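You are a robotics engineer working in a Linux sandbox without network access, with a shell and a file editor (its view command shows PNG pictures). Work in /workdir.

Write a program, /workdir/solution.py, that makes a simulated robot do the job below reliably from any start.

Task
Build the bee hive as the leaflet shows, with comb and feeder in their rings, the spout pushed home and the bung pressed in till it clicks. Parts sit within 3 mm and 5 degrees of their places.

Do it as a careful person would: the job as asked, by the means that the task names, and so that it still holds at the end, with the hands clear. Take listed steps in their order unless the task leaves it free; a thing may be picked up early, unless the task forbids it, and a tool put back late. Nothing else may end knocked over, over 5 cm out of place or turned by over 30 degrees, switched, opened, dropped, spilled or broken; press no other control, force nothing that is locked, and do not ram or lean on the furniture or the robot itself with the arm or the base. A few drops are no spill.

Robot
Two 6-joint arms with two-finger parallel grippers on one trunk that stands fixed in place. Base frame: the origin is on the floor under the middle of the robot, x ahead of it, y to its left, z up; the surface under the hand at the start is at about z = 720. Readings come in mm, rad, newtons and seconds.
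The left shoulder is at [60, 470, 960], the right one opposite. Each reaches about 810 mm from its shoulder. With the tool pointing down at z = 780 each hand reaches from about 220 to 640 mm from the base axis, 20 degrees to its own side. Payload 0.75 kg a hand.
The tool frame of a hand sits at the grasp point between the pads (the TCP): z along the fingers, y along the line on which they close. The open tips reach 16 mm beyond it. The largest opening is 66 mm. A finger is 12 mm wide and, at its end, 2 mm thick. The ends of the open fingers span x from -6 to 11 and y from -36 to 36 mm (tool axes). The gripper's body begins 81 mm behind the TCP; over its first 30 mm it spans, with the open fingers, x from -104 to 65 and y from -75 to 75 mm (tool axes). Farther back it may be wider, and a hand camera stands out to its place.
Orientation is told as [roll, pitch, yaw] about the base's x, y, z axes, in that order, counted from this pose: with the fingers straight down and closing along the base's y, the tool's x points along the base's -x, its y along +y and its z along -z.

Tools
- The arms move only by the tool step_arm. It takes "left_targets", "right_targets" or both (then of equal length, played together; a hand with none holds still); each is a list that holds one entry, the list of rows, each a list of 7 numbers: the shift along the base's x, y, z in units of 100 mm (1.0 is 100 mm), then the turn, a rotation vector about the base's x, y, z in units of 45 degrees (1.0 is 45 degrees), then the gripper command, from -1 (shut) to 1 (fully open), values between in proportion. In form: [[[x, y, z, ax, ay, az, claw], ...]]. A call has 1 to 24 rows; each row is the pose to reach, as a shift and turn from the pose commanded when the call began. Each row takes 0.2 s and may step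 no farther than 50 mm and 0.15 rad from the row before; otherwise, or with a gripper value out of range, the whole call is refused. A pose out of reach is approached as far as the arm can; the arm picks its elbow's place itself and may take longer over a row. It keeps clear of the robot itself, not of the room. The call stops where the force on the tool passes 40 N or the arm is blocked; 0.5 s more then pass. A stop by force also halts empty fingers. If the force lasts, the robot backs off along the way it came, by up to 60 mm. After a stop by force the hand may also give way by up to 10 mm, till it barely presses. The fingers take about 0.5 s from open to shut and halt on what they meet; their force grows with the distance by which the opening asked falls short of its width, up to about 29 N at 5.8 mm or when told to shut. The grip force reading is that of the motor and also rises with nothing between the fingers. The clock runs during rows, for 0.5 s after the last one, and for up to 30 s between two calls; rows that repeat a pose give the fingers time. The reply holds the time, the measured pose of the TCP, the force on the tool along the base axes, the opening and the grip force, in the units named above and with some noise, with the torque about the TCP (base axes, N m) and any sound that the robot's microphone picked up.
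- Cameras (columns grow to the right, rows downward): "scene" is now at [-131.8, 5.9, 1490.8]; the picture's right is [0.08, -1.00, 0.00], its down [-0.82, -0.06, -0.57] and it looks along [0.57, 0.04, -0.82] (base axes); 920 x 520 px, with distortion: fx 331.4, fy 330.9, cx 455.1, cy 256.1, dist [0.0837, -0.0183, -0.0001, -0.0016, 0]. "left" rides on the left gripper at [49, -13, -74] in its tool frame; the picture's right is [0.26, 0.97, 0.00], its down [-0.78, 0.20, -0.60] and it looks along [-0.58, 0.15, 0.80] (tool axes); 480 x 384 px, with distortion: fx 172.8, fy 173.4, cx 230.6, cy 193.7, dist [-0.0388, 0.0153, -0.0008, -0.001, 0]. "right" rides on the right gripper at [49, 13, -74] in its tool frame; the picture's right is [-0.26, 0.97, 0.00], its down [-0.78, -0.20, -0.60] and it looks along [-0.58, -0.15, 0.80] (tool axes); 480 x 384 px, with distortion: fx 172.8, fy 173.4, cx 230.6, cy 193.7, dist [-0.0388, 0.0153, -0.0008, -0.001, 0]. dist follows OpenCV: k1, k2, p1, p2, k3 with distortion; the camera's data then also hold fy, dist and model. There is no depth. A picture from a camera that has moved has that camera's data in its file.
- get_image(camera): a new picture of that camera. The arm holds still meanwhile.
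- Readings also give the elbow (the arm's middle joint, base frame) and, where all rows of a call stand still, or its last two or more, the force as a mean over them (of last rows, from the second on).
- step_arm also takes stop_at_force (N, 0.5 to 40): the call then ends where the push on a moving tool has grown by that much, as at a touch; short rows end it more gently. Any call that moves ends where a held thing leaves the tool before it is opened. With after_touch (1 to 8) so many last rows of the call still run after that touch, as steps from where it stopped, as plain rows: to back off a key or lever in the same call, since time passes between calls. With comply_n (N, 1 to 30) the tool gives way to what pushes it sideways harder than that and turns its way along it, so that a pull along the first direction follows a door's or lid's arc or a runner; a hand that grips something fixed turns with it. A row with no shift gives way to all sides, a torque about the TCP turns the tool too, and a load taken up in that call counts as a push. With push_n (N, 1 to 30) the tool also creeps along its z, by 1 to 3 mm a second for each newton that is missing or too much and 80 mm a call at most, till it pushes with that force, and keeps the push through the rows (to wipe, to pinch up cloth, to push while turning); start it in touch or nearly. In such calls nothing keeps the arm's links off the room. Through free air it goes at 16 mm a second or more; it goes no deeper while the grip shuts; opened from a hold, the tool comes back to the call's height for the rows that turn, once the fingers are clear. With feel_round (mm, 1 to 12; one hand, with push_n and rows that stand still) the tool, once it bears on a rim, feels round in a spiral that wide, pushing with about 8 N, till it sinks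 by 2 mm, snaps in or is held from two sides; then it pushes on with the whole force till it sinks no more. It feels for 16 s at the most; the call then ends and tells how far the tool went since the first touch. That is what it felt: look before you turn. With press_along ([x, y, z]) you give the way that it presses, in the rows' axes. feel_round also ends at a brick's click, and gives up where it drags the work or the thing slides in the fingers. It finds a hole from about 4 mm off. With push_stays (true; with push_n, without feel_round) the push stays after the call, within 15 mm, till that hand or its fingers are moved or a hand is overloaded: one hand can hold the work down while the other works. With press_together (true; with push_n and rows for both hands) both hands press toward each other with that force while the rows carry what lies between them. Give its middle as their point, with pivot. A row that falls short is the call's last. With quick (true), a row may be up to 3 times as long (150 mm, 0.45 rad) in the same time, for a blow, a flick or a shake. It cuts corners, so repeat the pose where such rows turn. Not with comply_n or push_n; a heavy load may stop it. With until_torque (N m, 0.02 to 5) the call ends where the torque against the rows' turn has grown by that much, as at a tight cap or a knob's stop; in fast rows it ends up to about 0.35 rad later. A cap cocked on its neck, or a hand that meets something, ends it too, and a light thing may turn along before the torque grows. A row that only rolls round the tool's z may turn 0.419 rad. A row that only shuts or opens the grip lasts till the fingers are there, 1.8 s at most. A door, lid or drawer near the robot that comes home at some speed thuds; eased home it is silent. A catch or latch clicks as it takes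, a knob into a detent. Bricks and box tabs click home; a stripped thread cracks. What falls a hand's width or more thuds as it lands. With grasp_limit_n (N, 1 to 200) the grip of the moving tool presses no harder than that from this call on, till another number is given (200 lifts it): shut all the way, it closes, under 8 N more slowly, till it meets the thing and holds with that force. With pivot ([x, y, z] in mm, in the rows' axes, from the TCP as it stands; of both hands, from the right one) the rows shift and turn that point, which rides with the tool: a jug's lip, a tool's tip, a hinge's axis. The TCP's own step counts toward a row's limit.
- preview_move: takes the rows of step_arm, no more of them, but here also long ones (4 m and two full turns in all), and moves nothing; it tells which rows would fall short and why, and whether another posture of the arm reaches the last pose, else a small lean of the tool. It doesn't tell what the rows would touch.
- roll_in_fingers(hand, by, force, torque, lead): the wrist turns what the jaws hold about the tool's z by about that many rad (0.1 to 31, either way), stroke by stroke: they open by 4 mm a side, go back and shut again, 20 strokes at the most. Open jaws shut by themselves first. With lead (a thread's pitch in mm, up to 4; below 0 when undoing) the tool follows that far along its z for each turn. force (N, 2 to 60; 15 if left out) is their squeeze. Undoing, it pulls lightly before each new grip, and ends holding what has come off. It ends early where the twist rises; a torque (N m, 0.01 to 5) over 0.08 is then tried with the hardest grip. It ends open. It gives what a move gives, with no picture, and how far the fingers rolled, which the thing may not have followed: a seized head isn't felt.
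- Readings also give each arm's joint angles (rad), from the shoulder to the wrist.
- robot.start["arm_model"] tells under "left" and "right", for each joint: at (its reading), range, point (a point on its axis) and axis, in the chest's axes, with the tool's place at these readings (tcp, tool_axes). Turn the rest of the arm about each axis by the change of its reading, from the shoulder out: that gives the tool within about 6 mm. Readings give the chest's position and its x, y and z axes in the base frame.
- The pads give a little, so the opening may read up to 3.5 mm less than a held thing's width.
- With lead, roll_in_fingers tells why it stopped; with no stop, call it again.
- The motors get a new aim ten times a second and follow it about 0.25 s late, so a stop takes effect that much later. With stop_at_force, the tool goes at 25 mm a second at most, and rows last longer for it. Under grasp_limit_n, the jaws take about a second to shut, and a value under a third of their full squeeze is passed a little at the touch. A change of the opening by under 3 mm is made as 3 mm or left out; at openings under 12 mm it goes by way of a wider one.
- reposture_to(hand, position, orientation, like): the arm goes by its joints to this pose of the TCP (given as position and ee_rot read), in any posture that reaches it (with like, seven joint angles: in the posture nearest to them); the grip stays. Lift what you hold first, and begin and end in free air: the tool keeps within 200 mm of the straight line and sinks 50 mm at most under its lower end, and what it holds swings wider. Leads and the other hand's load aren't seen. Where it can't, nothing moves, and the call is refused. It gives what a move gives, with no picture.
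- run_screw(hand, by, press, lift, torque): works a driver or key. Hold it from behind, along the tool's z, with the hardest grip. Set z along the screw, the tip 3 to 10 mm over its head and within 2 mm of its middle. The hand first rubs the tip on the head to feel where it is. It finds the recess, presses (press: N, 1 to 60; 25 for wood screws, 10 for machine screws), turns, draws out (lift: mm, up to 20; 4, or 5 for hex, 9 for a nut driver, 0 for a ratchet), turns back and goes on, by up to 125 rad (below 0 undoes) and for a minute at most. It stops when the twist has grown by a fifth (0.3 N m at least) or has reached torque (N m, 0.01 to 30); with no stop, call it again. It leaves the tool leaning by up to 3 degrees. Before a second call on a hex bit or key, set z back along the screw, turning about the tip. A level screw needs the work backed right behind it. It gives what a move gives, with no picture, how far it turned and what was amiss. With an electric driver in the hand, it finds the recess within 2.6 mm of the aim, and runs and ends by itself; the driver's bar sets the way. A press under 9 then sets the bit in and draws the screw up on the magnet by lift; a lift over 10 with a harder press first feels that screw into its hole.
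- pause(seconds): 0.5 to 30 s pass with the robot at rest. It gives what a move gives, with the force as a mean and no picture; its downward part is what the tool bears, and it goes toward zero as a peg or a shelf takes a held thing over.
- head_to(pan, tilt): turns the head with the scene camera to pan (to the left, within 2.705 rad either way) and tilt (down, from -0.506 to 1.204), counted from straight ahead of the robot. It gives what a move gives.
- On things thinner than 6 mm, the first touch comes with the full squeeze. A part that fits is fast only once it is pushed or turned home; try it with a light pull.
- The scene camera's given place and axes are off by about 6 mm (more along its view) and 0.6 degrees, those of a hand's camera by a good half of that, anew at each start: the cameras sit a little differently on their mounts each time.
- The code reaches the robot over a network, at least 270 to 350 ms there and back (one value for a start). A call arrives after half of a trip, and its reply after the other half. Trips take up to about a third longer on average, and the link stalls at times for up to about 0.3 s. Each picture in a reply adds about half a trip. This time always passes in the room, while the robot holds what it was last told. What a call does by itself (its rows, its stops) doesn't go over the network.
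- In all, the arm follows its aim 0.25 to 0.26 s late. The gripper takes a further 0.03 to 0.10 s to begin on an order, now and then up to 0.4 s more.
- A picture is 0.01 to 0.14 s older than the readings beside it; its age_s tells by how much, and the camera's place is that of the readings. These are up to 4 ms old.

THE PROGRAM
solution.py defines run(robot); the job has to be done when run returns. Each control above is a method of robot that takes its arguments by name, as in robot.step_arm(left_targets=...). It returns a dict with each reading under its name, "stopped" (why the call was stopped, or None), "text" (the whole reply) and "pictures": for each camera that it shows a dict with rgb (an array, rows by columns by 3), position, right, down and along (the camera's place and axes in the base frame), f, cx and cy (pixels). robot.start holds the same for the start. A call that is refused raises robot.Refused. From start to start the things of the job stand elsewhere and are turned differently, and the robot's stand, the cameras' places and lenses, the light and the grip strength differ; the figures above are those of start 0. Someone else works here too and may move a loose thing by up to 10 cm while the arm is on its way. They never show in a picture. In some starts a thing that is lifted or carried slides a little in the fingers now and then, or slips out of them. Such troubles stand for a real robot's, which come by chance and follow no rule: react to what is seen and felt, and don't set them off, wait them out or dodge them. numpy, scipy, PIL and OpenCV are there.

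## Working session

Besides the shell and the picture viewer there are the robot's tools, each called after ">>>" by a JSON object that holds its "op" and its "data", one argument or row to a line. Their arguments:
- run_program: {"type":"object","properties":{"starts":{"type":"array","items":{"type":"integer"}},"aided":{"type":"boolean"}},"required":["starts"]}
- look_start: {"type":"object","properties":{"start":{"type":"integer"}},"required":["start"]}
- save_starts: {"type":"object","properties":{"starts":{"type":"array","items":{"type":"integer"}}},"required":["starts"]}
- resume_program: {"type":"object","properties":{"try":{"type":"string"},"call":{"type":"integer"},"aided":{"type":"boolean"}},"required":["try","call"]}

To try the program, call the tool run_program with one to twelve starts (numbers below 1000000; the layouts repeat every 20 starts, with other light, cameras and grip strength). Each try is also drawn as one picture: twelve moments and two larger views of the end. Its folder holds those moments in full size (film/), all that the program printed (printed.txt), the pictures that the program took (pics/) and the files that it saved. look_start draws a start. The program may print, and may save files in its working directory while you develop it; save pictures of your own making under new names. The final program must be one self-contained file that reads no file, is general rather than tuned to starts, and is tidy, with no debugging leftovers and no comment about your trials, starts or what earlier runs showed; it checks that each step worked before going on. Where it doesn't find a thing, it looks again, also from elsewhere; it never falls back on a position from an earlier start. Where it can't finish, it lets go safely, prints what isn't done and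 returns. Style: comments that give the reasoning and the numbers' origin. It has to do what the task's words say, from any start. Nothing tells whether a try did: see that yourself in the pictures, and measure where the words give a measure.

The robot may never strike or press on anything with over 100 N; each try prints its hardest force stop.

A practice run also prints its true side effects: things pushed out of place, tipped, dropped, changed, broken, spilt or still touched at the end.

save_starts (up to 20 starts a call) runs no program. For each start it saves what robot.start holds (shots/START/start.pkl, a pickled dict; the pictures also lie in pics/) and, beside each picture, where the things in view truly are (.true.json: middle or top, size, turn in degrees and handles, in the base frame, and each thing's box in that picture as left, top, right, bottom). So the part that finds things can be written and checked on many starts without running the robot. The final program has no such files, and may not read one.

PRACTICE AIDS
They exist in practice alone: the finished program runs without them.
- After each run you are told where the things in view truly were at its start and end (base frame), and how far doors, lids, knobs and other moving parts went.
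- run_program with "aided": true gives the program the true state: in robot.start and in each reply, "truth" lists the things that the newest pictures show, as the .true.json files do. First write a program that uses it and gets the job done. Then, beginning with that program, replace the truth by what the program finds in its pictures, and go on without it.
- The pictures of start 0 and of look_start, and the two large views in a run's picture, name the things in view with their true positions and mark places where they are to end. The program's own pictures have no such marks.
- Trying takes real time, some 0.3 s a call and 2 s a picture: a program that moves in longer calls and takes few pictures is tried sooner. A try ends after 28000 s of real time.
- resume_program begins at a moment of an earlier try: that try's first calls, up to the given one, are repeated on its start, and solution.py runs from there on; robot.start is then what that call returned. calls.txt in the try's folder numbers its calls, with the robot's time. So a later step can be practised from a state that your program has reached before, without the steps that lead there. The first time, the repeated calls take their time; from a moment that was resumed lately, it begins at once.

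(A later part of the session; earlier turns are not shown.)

```bash
cd /workdir/dev; cat > t2.py <<'E'
"""t2.py run a b side names...: truth per call (parts relative to the floor's ring, in its axes)"""
from lib import *
R=Run(sys.argv[1]); a,b=int(sys.argv[2]),int(sys.argv[3]); S=sys.argv[4]; inv_={v:k for k,v in NAMES.items()}
last=None
for e in R.log:
    if e['kind']=='call' and a<=e['n']<=b:
        rep=e['rep']; tr={t['name']:t for t in rep.get('truth',[])}; out=''
        if 'hive floor' in tr:
            f=tr['hive floor']; F=shift(*f['centre'][:2],0)@turn(Z,f['yaw'])@shift(0,15,0); out+='floor %s y%d t%d'%(np.round(F[:2,3],1),f['yaw'],f['tilt'])
        for k in sys.argv[5:]:
            for t in rep.get('truth',[]):
                if k in t['name']: out+=' | %s %s y%d t%d'%(k,np.round(apply(inv(F),np.array(t['centre'])),1),wrap(t['yaw']-f['yaw']),t['tilt'])
        if e['f']=='get_image' and out==last: continue
        last=out
        print(e['n'],e['f'][:4],e['kw'].get('camera','')[:1],out,*(['|',rep[S+'_position'],rep[S+'_opening'],rep[S+'_wrist_force'],rep.get('heard') or ''] if S+'_position' in rep else []))
E
python3 t2.py 024_start32 95 104 left comb; echo; python3 t2.py 024_start28 72 116 left comb | cut -c1-150; echo;  python3 t2.py 024_start23 110 131 left comb
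```

```text
95 get_ l floor [ 419.9 -105.7] y-148 t0 | comb [  2.1  -2.2 783. ] y147 t0
96 step  floor [ 419.9 -105.7] y-148 t0 | comb [ -1.8  -0.9 771. ] y147 t1 | [413.3, -109.4, 775.5] 46.8 [-4.1, 3.7, 1.0] 
98 step  floor [ 419.9 -105.7] y-148 t0 | comb [  0.6   1.1 762. ] y147 t0 | [412.2, -112.3, 766.9] 46.8 [-3.1, 3.4, 1.6] 
99 step  floor [ 419.9 -105.7] y-148 t0 | comb [ -0.7   0.8 762. ] y147 t0 | [413.2, -111.9, 766.9] 46.8 [-2.9, 3.5, 2.0] 
101 step  floor [ 420.9 -105.7] y-148 t0 | comb [  0.6   1.1 762. ] y147 t0 | [413.3, -112.1, 767.0] 49.8 [-3.1, 4.8, 3.7] 
102 step  floor [ 419.9 -104.7] y-148 t9 | comb [ -1.5  -2.3 778. ] y147 t9 | [412.6, -108.9, 783.5] 49.8 [4.7, -6.1, -5.5] 
103 get_ l floor [ 419.9 -104.7] y-148 t9 | comb [ -2.   -3.1 778. ] y147 t9

72 step  floor [ 416.4 -102.4] y-146 t0 | comb [  6.2  -2.3 781. ] y46 t1 | [408.1, -105.1, 788.9] 46.8 [-0.4, -0.1, 1.2] 
75 step  floor [ 416.4 -102.4] y-146 t0 | comb [ -3.2   1.7 771. ] y46 t0 | [417.6, -102.8, 778.5] 46.8 [-0.8, 2.2, 0.1] 
77 step  floor [ 416.4 -102.4] y-146 t0 | comb [ -0.8  -0.  762. ] y46 t1 | [415.4, -102.9, 769.9] 46.8 [-1.0, 0.8, 2.8] 
78 step  floor [ 416.4 -102.4] y-146 t0 | comb [ -1.6   0.5 762. ] y46 t0 | [415.6, -103.4, 769.8] 46.8 [-2.1, 6.0, 4.4] 
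80 step  floor [ 417.4 -102.4] y-146 t0 | comb [ -0.8  -0.  762. ] y46 t0 | [414.0, -105.4, 770.1] 59.8 [-2.4, 3.4, 6.4] 
81 step  floor [ 417.4 -102.4] y-146 t0 | comb [ -0.8  -0.  762. ] y46 t0 | [414.0, -104.8, 797.5] 59.8 [0.8, 0.4, -2.2] 
84 step  floor [ 417.4 -102.4] y-146 t0 | comb [ -0.8  -0.  762. ] y46 t0 | [279.5, 471.8, 1079.4] 59.8 [2.1, -0.3, 1.2] 
85 step  floor [ 417.4 -102.4] y-146 t0 | comb [ -0.8  -0.  762. ] y46 t0 | [279.0, 471.9, 1079.0] 59.8 [1.8, -0.4, 1.6] 
87 step  floor [ 417.4 -102.4] y-146 t0 | comb [ -0.8  -0.  762. ] y46 t0 | [404.5, -72.3, 824.3] 65.8 [-2.2, 5.0, 0.5] 
89 step  floor [ 417.4 -102.4] y-146 t0 | comb [ -0.8  -0.  762. ] y46 t0 | [279.5, 470.9, 1080.6] 65.8 [2.1, -2.1, 0.2] 
90 step  floor [ 417.4 -102.4] y-146 t0 | comb [ -0.8  -0.  762. ] y46 t0 | [279.0, 471.0, 1080.3] 65.8 [1.0, 0.1, 0.7] 
92 step  floor [ 417.4 -102.4] y-146 t0 | comb [ -0.8  -0.  762. ] y46 t0 | [278.8, 470.7, 1080.0] 65.8 [0.5, 0.0, 0.4] 
93 step  floor [ 417.4 -102.4] y-146 t0 | comb [ -0.8  -0.  762. ] y46 t0 | [278.7, 470.8, 1079.9] 65.8 [1.8, -1.7, 1.4] 
94 step  floor [ 417.4 -102.4] y-146 t0 | comb [ -1.    1.4 762. ] y46 t0 | [278.6, 470.8, 1079.9] 65.8 [0.5, -1.1, 0.6] 
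95 step  floor [ 417.4 -102.4] y-146 t0 | comb [ -1.8   1.9 787. ] y46 t1 | [278.5, 470.9, 1079.8] 65.8 [0.9, -0.6, 0.0] 
96 step  floor [ 417.4 -102.4] y-146 t0 | comb [ -3.2   1.7 789. ] y46 t1 | [466.9, 45.2, 837.3] 65.8 [-3.3, 1.2, 0.8] 
98 step  floor [ 417.4 -102.4] y-146 t0 | comb [ -4.1   2.2 778. ] y67 t12 | [467.2, 45.0, 837.4] 65.8 [-2.4, 1.1, 1.0] 
99 get_ l floor [ 417.4 -102.4] y-146 t0 | comb [ -4.6   1.4 778. ] y67 t12
101 step  floor [ 423. -100.] y-143 t0 | comb [ -8.6   0.2 772. ] y64 t17 | [467.4, 44.8, 837.3] 65.8 [-2.7, 1.5, 1.8] 
103 step  floor [426.2 -97.8] y-142 t0 | comb [ -3.3   0.3 765. ] y64 t9 | [467.5, 44.7, 837.1] 65.8 [-2.1, 1.6, 0.3] 
104 step  floor [427.2 -97.8] y-142 t0 | comb [ -3.9  -0.5 765. ] y64 t9 | [467.8, 44.4, 837.1] 65.8 [-2.7, 1.7, 0.9] 
105 step  floor [430.2 -95.8] y-142 t0 | comb [ -2.5  -0.3 765. ] y63 t9 | [467.9, 44.2, 837.0] 65.8 [-2.1, 0.0, -0.1] 
107 step  floor [430.2 -95.8] y-142 t0 | comb [ -2.7   1.1 773. ] y63 t8 | [467.9, 44.2, 837.1] 65.8 [-1.2, 0.3, 1.2] 
109 get_ l floor [430.2 -95.8] y-142 t0 | comb [ -2.7   1.1 773. ] y63 t9
110 step  floor [430.2 -95.8] y-142 t0 | comb [ 13.7   0.9 770. ] y63 t4 | [468.0, 44.1, 837.0] 65.8 [-0.9, -0.4, 0.6] 
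112 step  floor [430.2 -95.8] y-142 t0 | comb [ 13.1   0.1 768. ] y64 t2 | [468.0, 44.1, 836.9] 65.8 [-0.2, 0.7, 0.2] 
113 step  floor [430.2 -95.8] y-142 t0 | comb [  7.3   0.9 767. ] y62 t6 | [468.0, 44.0, 836.7] 65.8 [-1.3, 0.1, 0.6] 
114 step  floor [428.2 -97.8] y-142 t0 | comb [  6.1  -0.7 765. ] y62 t9 | [467.8, 43.6, 836.1] 65.8 [-1.3, 0.0, -1.4] 
116 step  floor [428.2 -97.8] y-142 t0 | comb [  3.3  -1.1 783. ] y62 t8 | [467.8, 43.6, 836.0] 65.8 [-0.2, 1.7, 0.7] 

110 step  floor [405.8 -17.1] y-144 t0 | comb [ -0.1   3.6 790. ] y-77 t1 | [408.7, -19.5, 797.5] 46.8 [0.9, -1.0, 1.7] 
113 step  floor [405.8 -17.1] y-144 t0 | comb [ -2.1   2.6 776. ] y-77 t1 | [409.8, -17.2, 782.8] 46.8 [0.6, -0.8, 1.1] 
114 get_ r floor [405.8 -17.1] y-144 t0 | comb [ -2.1   2.6 775. ] y-77 t1
115 step  floor [405.8 -17.1] y-144 t0 | comb [ -2.9   3.2 767. ] y-77 t1 | [410.9, -17.8, 774.4] 46.8 [0.3, 0.7, 0.3] 
116 step  floor [406.8 -18.1] y-144 t0 | comb [  0.9   1.6 765. ] y-77 t3 | [408.4, -19.4, 772.0] 46.5 [1.2, -0.5, -0.2] 
117 step  floor [410. -18.] y-143 t0 | comb [  0.  -0. 765.] y-78 t3 | [410.8, -17.2, 771.8] 46.5 [-0.8, 1.2, 0.7] 
119 step  floor [410. -18.] y-143 t0 | comb [ -0.6   4.2 788. ] y-78 t4 | [413.6, -20.7, 795.8] 46.5 [0.1, -0.3, -3.6] 
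120 get_ l floor [410. -18.] y-143 t0 | comb [ -0.6   4.2 789. ] y-78 t4
122 step  floor [410. -18.] y-143 t0 | comb [ -1.8   2.6 777. ] y-78 t1 | [414.2, -18.8, 783.9] 46.5 [-3.5, 4.3, 0.2] 
124 step  floor [410. -18.] y-143 t0 | comb [ -2.2   5.4 771. ] y-78 t1 | [415.9, -20.6, 778.1] 46.5 [0.4, 0.4, 1.4] 
125 step  floor [410. -18.] y-143 t0 | comb [  0.  -0. 762.] y-78 t0 | [411.7, -17.7, 769.5] 46.5 [2.0, -1.0, 1.3] 
126 step  floor [410. -18.] y-143 t0 | comb [ -1.6   1.2 762. ] y-78 t1 | [413.0, -18.6, 769.6] 46.5 [-1.1, 3.0, -0.1] 
128 step  floor [410. -18.] y-143 t0 | comb [ -1.   2. 762.] y-78 t0 | [412.9, -18.7, 769.7] 59.5 [-2.1, 2.1, 0.5] 
129 step  floor [410. -18.] y-143 t0 | comb [ -1.   2. 762.] y-78 t0 | [414.5, -21.6, 805.5] 59.5 [1.3, -1.1, -2.4] 
```

```bash
cd /workdir/dev; python3 rp.py 024_start28 79:comb 83:comb 88:comb 100:comb 102:comb 109:comb 2>&1 | tail -3; python3 - <<'E'
import cv2
im=cv2.imread('/workdir/dev/v.png'); print(im.shape); cv2.imwrite('/workdir/dev/v.png',cv2.resize(im,None,fx=.8,fy=.8)[:1152])
E
```

```text
(1920, 1440, 3)
```

View /workdir/dev/v.png

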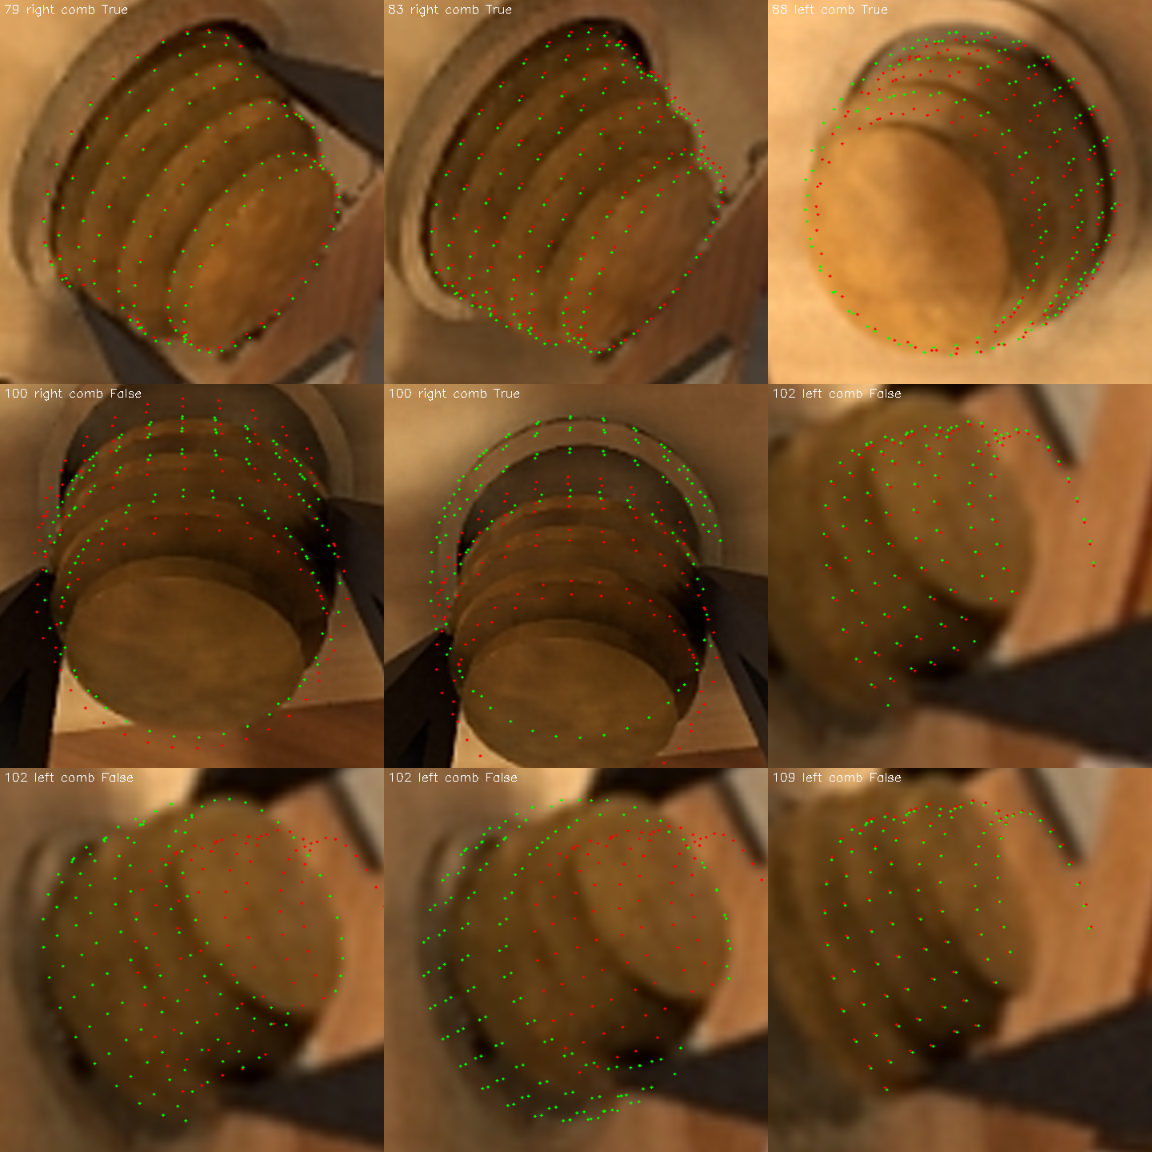

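```bash
cd /workdir/dev; cat > s3.py <<'E'
"""comb at its true pose (relative to the tracked floor) in the pictures after release"""
from lib import *
tiles=[]
for run in ['024_start22','024_start24','024_start25','024_start26','024_start28','024_start29','024_start30','024_start31','024_start34']:
    R=Run(run); calls={e['n']:e for e in R.log if e['kind']=='call'}
    es=[e for e in R.tracks if e['name']=='comb' and e['cam']!='scene']
    es=[e for e in es if R.world(e).parent['comb']=='floor'][:2]
    for e in es[1:]:
        w=R.world(e); p=R.pic(e['n']); tr=true_poses(calls[e['n']]['rep']['truth'])
        if 'comb' not in tr: continue
        rel=inv(tr['floor'])@tr['comb']; rel[2,3]=26; T=w.relative(p.camera+' camera','floor')[0]@rel
        si=w.sight(p,'comb'); pts=p.pixels(apply(T,SHAPES['comb'].skin)); c=(pts.min(0)+pts.max(0))/2; h=(pts.max(0)-pts.min(0)).max()*.65; size=420
        up=np.diff(p.pixels(apply(T,np.array([[0,0,0],[0,0,30.]]))),axis=0)[0]; a=np.arctan2(up[0],-up[1]); Rm=np.array([[np.cos(a),np.sin(a)],[-np.sin(a),np.cos(a)]])*size/2/h
        M=np.c_[Rm,size/2-Rm@c]
        im=cv2.warpAffine(p.rgb[:,:,::-1],M,(size,size),flags=cv2.INTER_CUBIC); im=np.clip(im*130/im.mean(),0,255).astype(np.uint8)
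        for u in p.pixels(apply(T,si.edges(T)[0][:,:3])): cv2.circle(im,tuple(int(round(x*8)) for x in M@np.r_[u,1]),9,(0,255,0),-1,cv2.LINE_AA,3)
        cv2.putText(im,f"{run[-2:]} {e['n']}",(4,16),0,.5,(255,255,255),1); tiles.append(im)
while len(tiles)%3: tiles.append(tiles[0]*0)
cv2.imwrite('v.png',np.vstack([np.hstack(tiles[i:i+3]) for i in range(0,len(tiles),3)]))
E
python3 s3.py; grep -h "miss comb" ../runs/024*/notes.txt | awk '$0 !~ /-1[78]\./' | head -30; python3 -c "
import json;print([t for t in json.load(open('/workdir/shots/0/pics/000_scene.true.json'))['things'] if 'comb' in t['name']])"
```

```text
[70]   miss comb [-1.1 -1.4 -0.2] 1.86
[131]   miss comb [1.4 0.3 0.4] 0.22
[100]   miss comb [1.1 0.5 0.5] 0.33
[62]   miss comb [186.3 376.3 -15.9] 0.57
[86]   miss comb [-1.7 -1.3  1.1] 0.89
[98]   miss comb [1.6 0.1 0.6] 0.29
[70]   miss comb [184.2 330.6 -20.5] 0.48
[90]   miss comb [0.7 0.8 0.3] 0.34
[83]   miss comb [0.9 1.5 1.1] 5.49
[88]   miss comb [-0.1  1.8  5.5] 11.57
[106]   miss comb [-0.   1.2  0.7] 0.52
[97]   miss comb [ 2.  -0.1  0.6] 0.55
[104]   miss comb [ 0.4 -1.   0.9] 0.36
[124]   miss comb [0.9 0.5 0.5] 0.12
[{'name': 'wax comb', 'centre': [582.0, 379.0, 744.0], 'size': [50.0, 50.0, 32.0], 'yaw': 74.0, 'tilt': 0, 'foot_top_z': [728.0, 760.0], 'box': [344, 189, 361, 206]}]
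```

View /workdir/dev/v.png

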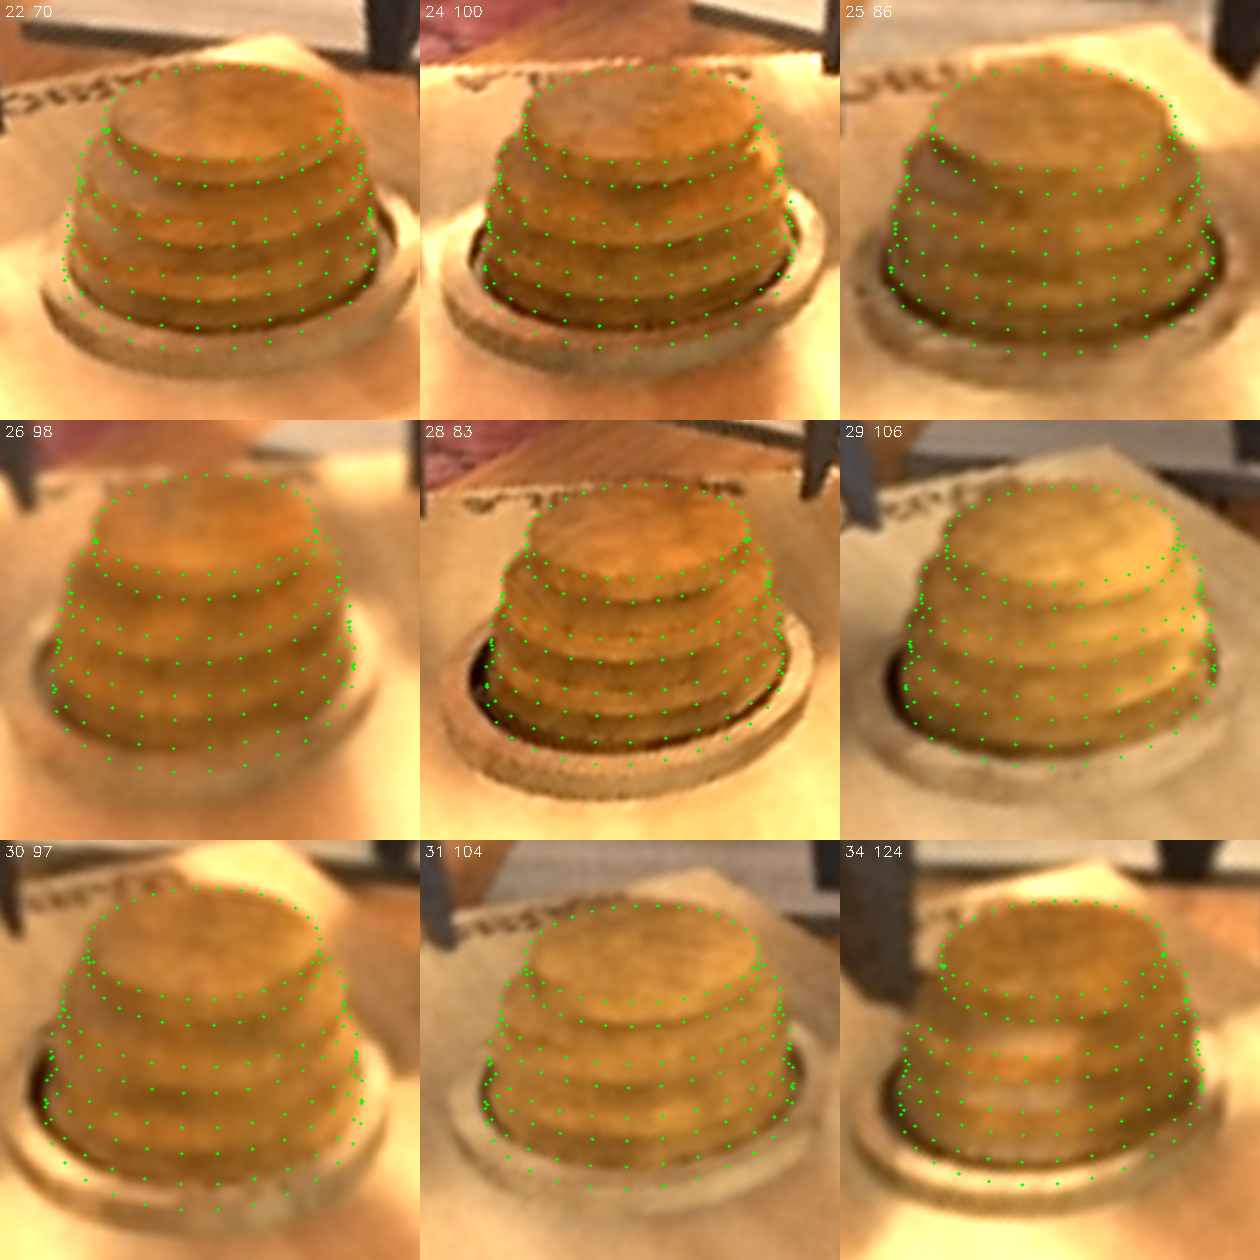

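```bash
cd /workdir/dev; ./n.sh 024_start24 0 9999 | awk '/step 6/,0' | cut -c1-130 | head -36; python3 t2.py 024_start24 190 215 left green | cut -c1-150 | head -24; echo; python3 t2.py 024_start23 155 176 left blue | cut -c1-150
```

```text
[178] === step 6 ('green frame',) t=406 cpu=47
[178]   miss green frame [210.7 100.4 -78. ] 50.91
[178] plan green frame left G [-54.  -0.  35.] z [-0.   -0.34 -0.94] goal [361. -67. 806.]
[187] grip left (0, 200) 17.50 33.10
[192]   track right green frame FAIL met 0.14 sc 0.06 sh 0.74 chi -1
[192]   track right green frame FAIL met 0.23 sc 0.21 sh 0.76 chi -1
[196]   to_go green frame [-2.7 -0.5  4.8]
[198]   track right green frame FAIL met 0.49 sc 0.70 sh 0.77 chi 99 r [ 3.7 -2.1  4.2] [ 2.2 -4.1 -3. ]
[198]   track right green frame FAIL met 0.58 sc 0.73 sh 0.78 chi 48 r [ 4.2 -2.8  4.5] [ 2.1 -4.7 -4.4]
[198]   to_go green frame [ 0.1 -4.7  6.4]
[199] grip left (30.0,) 30.00 0.00
[201]   track left blue frame FAIL met 0.13 sc 0.00 sh 0.29 chi -1
[201]   track left floor FAIL met 0.12 sc 0.02 sh 0.13 chi -1
[201]   track left green frame FAIL met 0.17 sc 0.05 sh 0.59 chi -1
[202]   track right green frame FAIL met 0.17 sc 0.09 sh 0.88 chi -1
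[202] SETBACK the green frame is not to be seen in its place
[205]   search scene green frame [(0.07, [436.0, 31.0]), (0.0, [396.0, -85.0])]
[205] === step 6 ('green frame',) t=463 cpu=52
[207]   track right green frame FAIL met 0.21 sc 0.07 sh 0.93 chi -1
[207]   search right green frame [(0.21, [286.0, 51.0]), (0.2, [262.0, 49.0])]
[207]   track right green frame FAIL met 0.24 sc 0.22 sh 0.55 chi -1
[207]   track right green frame FAIL met 0.19 sc 0.20 sh 0.51 chi -1
[210]   track left green frame FAIL met 0.18 sc 0.04 sh 0.97 chi -1
[210]   search left green frame [(0.14, [378.0, -199.0]), (0.14, [485.0, -133.0])]
[212]   search scene green frame [(0.07, [436.0, 31.0]), (0.0, [396.0, -85.0])]
[214]   search left green frame [(0.07, [472.0, 328.0]), (0.07, [353.0, 341.0])]
[216]   search left green frame [(0.1, [463.0, 8.0]), (0.09, [337.0, 99.0])]
[219]   search right green frame [(0.11, [422.0, -351.0]), (0.11, [350.0, -561.0])]
[221]   search right green frame [(0.13, [483.0, -152.0]), (0.11, [484.0, -154.0])]
[221] SETBACK the green frame is nowhere to be seen
[223]   search scene green frame [(0.07, [436.0, 34.0]), (0.0, [396.0, -85.0])]
[223] === step 6 ('green frame',) t=513 cpu=61
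[224]   search scene green frame [(0.07, [436.0, 34.0]), (0.0, [396.0, -85.0])]
[226]   search left green frame [(0.08, [353.0, 339.0]), (0.08, [440.0, 331.0])]
[228]   search left green frame [(0.09, [463.0, 16.0]), (0.08, [320.0, 82.0])]
[231]   search right green frame [(0.14, [332.0, -561.0]), (0.12, [422.0, -350.0])]
190 get_ r floor [362.8 -66.1] y-144 t0 | green [-213.1  -88.8  757. ] y47 t1
191 step  floor [362.8 -66.1] y-144 t0 | green [  5.1   7.3 845. ] y-12 t8 | [316.5, -107.6, 882.9] 7.0 [0.0, 1.6, 7.0] 
194 step  floor [362.8 -66.1] y-144 t0 | green [  1.1   5.2 846. ] y-5 t2 | [318.3, -104.3, 886.0] 7.0 [2.8, -6.3, -2.3] 
195 get_ r floor [362.8 -66.1] y-144 t0 | green [  1.1   5.2 847. ] y-5 t2
196 step  floor [362.8 -66.1] y-144 t0 | green [  2.5   5.4 842. ] y-5 t4 | [315.7, -105.7, 876.6] 7.0 [-0.2, -1.9, 1.5] 
197 step  floor [362.8 -66.1] y-144 t0 | green [  3.1   6.2 840. ] y-5 t5 | [315.1, -107.0, 873.9] 7.0 [-1.7, -0.1, 4.3] 
199 step  floor [371.6 -67.3] y-145 t0 | green [ 11.1 -28.8 839. ] y33 t6 | [319.4, -103.7, 870.0] 30.0 [0.0, 1.0, 1.6] 
200 step  floor [371.6 -67.3] y-145 t0 | green [ 11.1 -28.8 839. ] y33 t6 | [319.7, -102.3, 898.2] 30.0 [0.7, -0.2, -2.3] 
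203 step  floor [371.6 -67.3] y-145 t0 | green [ 11.1 -28.8 839. ] y33 t6 | [281.8, 468.6, 1077.4] 30.0 [3.0, -1.2, 1.6] 
204 step  floor [371.6 -67.3] y-145 t0 | green [ 11.1 -28.8 839. ] y33 t6 | [280.6, 468.8, 1077.2] 30.0 [1.5, -0.1, 0.8] 
206 step  floor [371.6 -67.3] y-145 t0 | green [ 11.1 -28.8 839. ] y33 t6 | [280.3, 469.0, 1076.9] 30.0 [2.2, 0.2, 0.8] 
208 step  floor [371.6 -67.3] y-145 t0 | green [ 11.1 -28.8 839. ] y33 t6 | [279.8, 469.0, 1076.6] 30.0 [0.9, 0.4, 0.5] 
209 step  floor [371.6 -67.3] y-145 t0 | green [ 11.1 -28.8 839. ] y33 t6 | [363.4, -50.4, 936.9] 66.0 [-1.0, 2.6, -0.1] 
211 step  floor [371.6 -67.3] y-145 t0 | green [ 11.1 -28.8 839. ] y33 t6 | [282.5, 470.7, 1079.5] 66.0 [0.9, -0.2, 1.5] 
213 step  floor [371.6 -67.3] y-145 t0 | green [ 11.1 -28.8 839. ] y33 t6 | [418.2, 390.9, 955.9] 66.0 [-2.7, 0.8, -0.1] 
215 step  floor [371.6 -67.3] y-145 t0 | green [ 11.1 -28.8 839. ] y33 t6 | [424.1, 83.2, 954.6] 66.0 [-4.7, 4.2, -0.1] 

155 get_ r floor [410. -18.] y-143 t0 | blue [ -4.   3. 802.] y0 t0
156 step  floor [410. -18.] y-143 t0 | blue [ -3.2   2.4 793. ] y0 t0 | [386.9, 29.3, 810.4] 17.4 [-0.7, 3.0, 0.5] 
157 step  floor [410.8 -18.1] y-144 t0 | blue [ -1.    0.6 791. ] y1 t0 | [384.3, 28.9, 808.3] 17.4 [-0.7, 1.3, 1.7] 
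158 step  floor [410.8 -18.1] y-144 t0 | blue [ -2.7   1.8 799. ] y0 t0 | [386.9, 28.7, 816.1] 17.4 [0.1, -0.5, -4.2] 
160 step  floor [410.8 -18.1] y-144 t0 | blue [ -7.1   7.5 818. ] y1 t1 | [393.9, 27.2, 835.4] 17.4 [0.4, -0.9, -4.7] 
161 get_ l floor [410.8 -18.1] y-144 t0 | blue [ -8.    8.1 819. ] y1 t1
163 step  floor [410.8 -18.1] y-144 t0 | blue [ -0.4   1.4 800. ] y0 t1 | [384.5, 28.0, 818.1] 17.4 [0.8, -0.3, -2.0] 
164 get_ r floor [410.8 -18.1] y-144 t0 | blue [  0.4   0.8 799. ] y0 t1
165 step  floor [410.8 -18.1] y-144 t0 | blue [  0.4   0.8 792. ] y0 t1 | [384.4, 28.1, 810.1] 17.4 [-0.8, 0.1, -1.8] 
166 step  floor [411.8 -16.1] y-144 t0 | blue [ -0.2  -0.  788. ] y0 t1 | [385.2, 30.6, 807.2] 17.4 [-1.0, 1.9, -1.5] 
167 step  floor [412.8 -16.1] y-144 t0 | blue [ -0.4   1.4 786. ] y0 t1 | [386.7, 29.8, 804.5] 17.4 [-0.3, 2.0, -1.7] 
168 get_ r floor [412.8 -16.1] y-144 t0 | blue [ -0.4   1.4 785. ] y0 t1
169 step  floor [412.8 -16.1] y-144 t0 | blue [ -0.4   1.4 781. ] y0 t0 | [385.9, 28.8, 804.1] 30.4 [-1.0, 1.9, 1.0] 
170 step  floor [412.8 -16.1] y-144 t0 | blue [ -0.4   1.4 781. ] y0 t0 | [390.3, 28.8, 861.1] 30.4 [1.3, -0.8, -2.2] 
173 step  floor [412.8 -16.1] y-144 t0 | blue [ -0.4   1.4 781. ] y0 t0 | [391.4, 28.1, 863.8] 30.4 [-0.5, 0.9, -1.2] 
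174 step  floor [412.8 -16.1] y-144 t0 | blue [ -0.4   1.4 781. ] y0 t0 | [370.2, 10.7, 885.8] 65.4 [2.3, -2.9, -0.4] 
176 step  floor [412.8 -16.1] y-144 t0 | blue [ -0.4   1.4 781. ] y0 t0 | [283.0, 468.5, 1091.0] 65.4 [2.1, 0.0, 0.9] 
```

```bash
cd /workdir/dev; ./n.sh 024_start34 0 9999 | awk '/step 5/,0' | cut -c1-130 | head -14; ./n.sh 024_start27 0 9999 | grep -v "track\|search scene\|settle" | awk '/step 7/,/step 10/' | cut -c1-110 | awk '{ if ($2=="to_go") {printf "%s", substr($0,1,5) substr($0,index($0," [")) " "} else print }' | cut -c1-420 | head -90
```

```text
[156] === step 5 ('spout',) t=366 cpu=59
[156]   to_go spout [-28.1 145.8 130.8]
[156] plan spout left G [17.  0. 27.] z [-1.  0. -0.] goal [469. 257. 739.]
[162] grip left (0, 10) 20.70 7.90
[165] grip left (34,) 33.40 0.00
[166] SETBACK no way to grasp the spout
[166] SETBACK no way to grasp the spout
[168]   search scene spout [(0.4, [431.0, 261.0]), (0.4, [431.0, 259.0])]
[168] === step 5 ('spout',) t=392 cpu=61
[170]   to_go spout [-27.9 130.5 141.9]
[170] SETBACK no way to grasp the spout
[170] SETBACK no way to grasp the spout
[172] === step 5 ('spout',) t=403 cpu=62
[174]   to_go spout [-27.9 131.2 142.3]
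[206] === step 7 ('first yellow frame',) t=495 cpu=56
[208]   miss first yellow frame [  22.4 -252.5 -123.1] 57.18
[208] plan first yellow frame right G [54. -2. 30.] z [-0.   -0.17 -0.98] goal [416. -34. 852.]
[219] grip right (0, 200) 17.40 33.00
[229] [-2.4  0.  14.3] [230] [-0.1 -0.9 14.8] [231] [-0.7 -1.9 20.8] [232] [-0.6 -2.1 21.1] [238] [-2.8 -0.1 17.8] [239] [1.8 0.2 5.6] [241] [-1.6 -1.5 11.3] [247] [-1.2  0.5  9. ] [248] [ 1.  -0.5 11.2] [249] [-0.6 -2.5 17.4] [250] [-1.  -2.6 17.7] [256] [-0.7  0.2  8.1] [258] [-2.3 -0.8 10.7] [264] [0.5 0.2 7.6] [266] [-0.3  0.7  2.6] [267] grip right (30.0,) 30.40 0.00
[270]   miss first yellow frame [-0.9 -0.4  0.5] 1.12
[273] === step 8 ('second yellow frame',) t=631 cpu=64
[275]   miss second yellow frame [-198.3 -302.4 -163.2] 57.17
[275] plan second yellow frame right G [54. -3. 30.] z [-0. -0. -1.] goal [416. -34. 892.]
[277]   search right second yellow frame [(0.32, [409.0, -338.0]), (0.29, [409.0, -338.0])]
[277] SETBACK the second yellow frame is not where it was
[279] === step 8 ('second yellow frame',) t=646 cpu=66
[281]   miss second yellow frame [-171.  -251.5 -163.3] 56.82
[281] plan second yellow frame right G [54. -3. 30.] z [-0. -0. -1.] goal [416. -34. 892.]
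[292] grip right (0, 200) 17.40 32.60
[302] [-2.7 -0.  14.2] [303] [-0.7 -0.  15.5] [304] [-1.1 -0.9 20.7] [305] [-1.2 -1.3 21.2] [306] SETBACK the right arm is held back
[314] grip right (30.0,) 30.40 0.00
[318] === step 8 ('second yellow frame',) t=735 cpu=70
[320]   miss second yellow frame [-170.3 -251.  -163.1] 56.78
[320] plan second yellow frame right G [54. -3. 30.] z [-0. -0. -1.] goal [416. -34. 892.]
[329] grip right (0, 200) 17.40 33.30
[339] [-2.  -0.7 13.4] [340] [-0.3 -1.4 17.4] [341] [-0.9 -3.5 23.3] [342] [-1.5 -3.7 23.2] [343] SETBACK the right arm is held back
[351] grip right (30.0,) 30.40 0.00
[355] === step 8 ('second yellow frame',) t=818 cpu=74
[357]   miss second yellow frame [-172.3 -250.3 -163. ] 56.43
[357] plan second yellow frame right G [54. -3. 30.] z [-0. -0. -1.] goal [416. -34. 892.]
[366] grip right (0, 200) 17.40 33.20
[376] [-2.9  0.4 13.9] [377] [-0.8 -1.6 15.3] [378] [-1.2 -2.  22.6] [379] [-1.4 -2.3 22.8] [380] SETBACK the right arm is held back
[388] grip right (30.0,) 30.40 0.00
[392] === step 8 ('second yellow frame',) t=901 cpu=78
[394]   miss second yellow frame [-170.6 -250.1 -162.9] 56.59
[394] plan second yellow frame right G [54. -3. 30.] z [-0. -0. -1.] goal [415. -34. 892.]
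[404] grip right (0, 200) 17.40 33.20
[408] SOUND heard: thud
[408] STOPPED stopped in row 8 (right hand): the held thing left the tool; the commanded pose is now the measu
[408] SETBACK the right arm stopped in row 8 (right hand): the held thing left the tool; the commanded pose is
[409] [-154.6 -248.4   21.8] [410] grip right (14.0,) 14.00 0.00
[414] === step 8 ('second yellow frame',) t=946 cpu=81
[416]   miss second yellow frame [-172.2 -275.7 -162.6] 53.49
[416] plan second yellow frame right G [54. -3. 30.] z [-0. -0. -1.] goal [415. -34. 892.]
[424] grip right (0, 200) 17.40 32.70
[434] [-1.3 -0.   9.8] [435] [ 0.4 -0.9 11.6] [436] [ 0.7 -2.  13.8] [437] [-0.4 -2.5 14.1] [443] [-0.7 -1.  10. ] [444] [ 0.8 -1.3 11.6] [445] [ 0.4 -1.3  6. ] [447] [-1.8 -1.9  9.8] [453] [-0.4 -0.2  8.5] [455] [-0.  -0.2  1.8] [456] grip right (30.0,) 30.40 0.10
[459]   miss second yellow frame [0.3 0.2 0.6] 0.34
[462] === step 9 ('feeder',) t=1048 cpu=88
[464]   miss feeder [ -70.1 -163.  -168.2] 0.67
[464] plan feeder right G [ 1. -1. 27.] z [ 0.16 -0.06 -0.98] goal [415. -33. 897.]
[473] grip right (0, 200) 30.40 33.00
[483] [-1.3 -2.2  1. ] [485] [-1.  -1.1  2.7] [491] [-0.4 -2.2  0.5] [493] [-0.8 -1.6  1.6] [499] [-0.4 -0.7  0.7] [501] [-0.3 -0.7  0.7] [507] [-0.3 -1.   0.6] [509] [-0.3 -1.   0.6] [515] [0.  0.6 0.4] [517] [-0.1  0.9  0.3] [520] SETBACK the feeder does not go into its place
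[528] grip right (45,) 45.00 0.00
[532] === step 9 ('feeder',) t=1173 cpu=100
[534]   miss feeder [ -65.8 -160.3 -168.5] 0.80
[534] plan feeder right G [ 1. -1. 27.] z [ 0.16 -0.06 -0.98] goal [414. -33. 897.]
[545] grip right (0, 200) 30.50 33.00
[555] [-0.3 -2.5  2.6] [556] [ 0.5 -0.5  4.4] [557] [2.  0.1 0.4] [559] [ 1.3 -2.   3.3] [565] [-1.3 -2.   0.5] [567] [-0.6 -2.  -0.1] [568] grip right (45,) 44.90 0.10
[571]   miss feeder [-1.  -1.5  0.1] 1.28
[574] === step 10 ('lid',) t=1265 cpu=107
```

```bash
cd /workdir; ls; wc -l src/*.py; ls dev; ls runs | tail -20
```

```text
dev
pics
runs
shots
solution.py
src
src_022
start0
   166 src/a_geom.py
   239 src/b_shapes.py
   190 src/c_vision.py
    91 src/d_arm.py
   305 src/e_world.py
   324 src/f_rig.py
   806 src/g_job.py
  2121 total
bot.py
built.py
c1.py
c2.py
c2.sh
cal007.pkl
d1.py
d10.py
d2.py
d3.py
d4.py
d5.py
d6.py
d7.py
d8.py
d9.py
e1.py
e1_005_start3.pkl
e1_005_start7.pkl
e2.py
e3.py
ed.py
f1.py
f2.py
f3.py
f4.py
fs.py
g1.pkl
g1.py
g2.pkl
g2.py
g3.py
g4.py
g5.py
g6.py
g7.py
h1.py
h2.py
h3.py
h4.py
i1
i2
kin.py
lag.pkl
lib.py
m0.png
m1.py
m12.png
m16.png
m2.py
m3.py
m4.png
m4.py
m8.png
mk.py
mock.py
mock.sh
mont.py
n.sh
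o1
o2
p2.py
p3.py
p4.py
p5.py
p6.py
plot.py
probe_lib.py
rp.py
s1.py
s2.py
s3.py
show.py
t.py
t2.py
v.png
v2.png
vis0.py
wrap.py
x1.py
x2.py
x3.py
019_start7
020_start7
021_start7
022_start21
022_start33
022_start45
022_start56
023_start21
024_start22
024_start23
024_start24
024_start25
024_start26
024_start27
024_start28
024_start29
024_start30
024_start31
024_start32
024_start34
```

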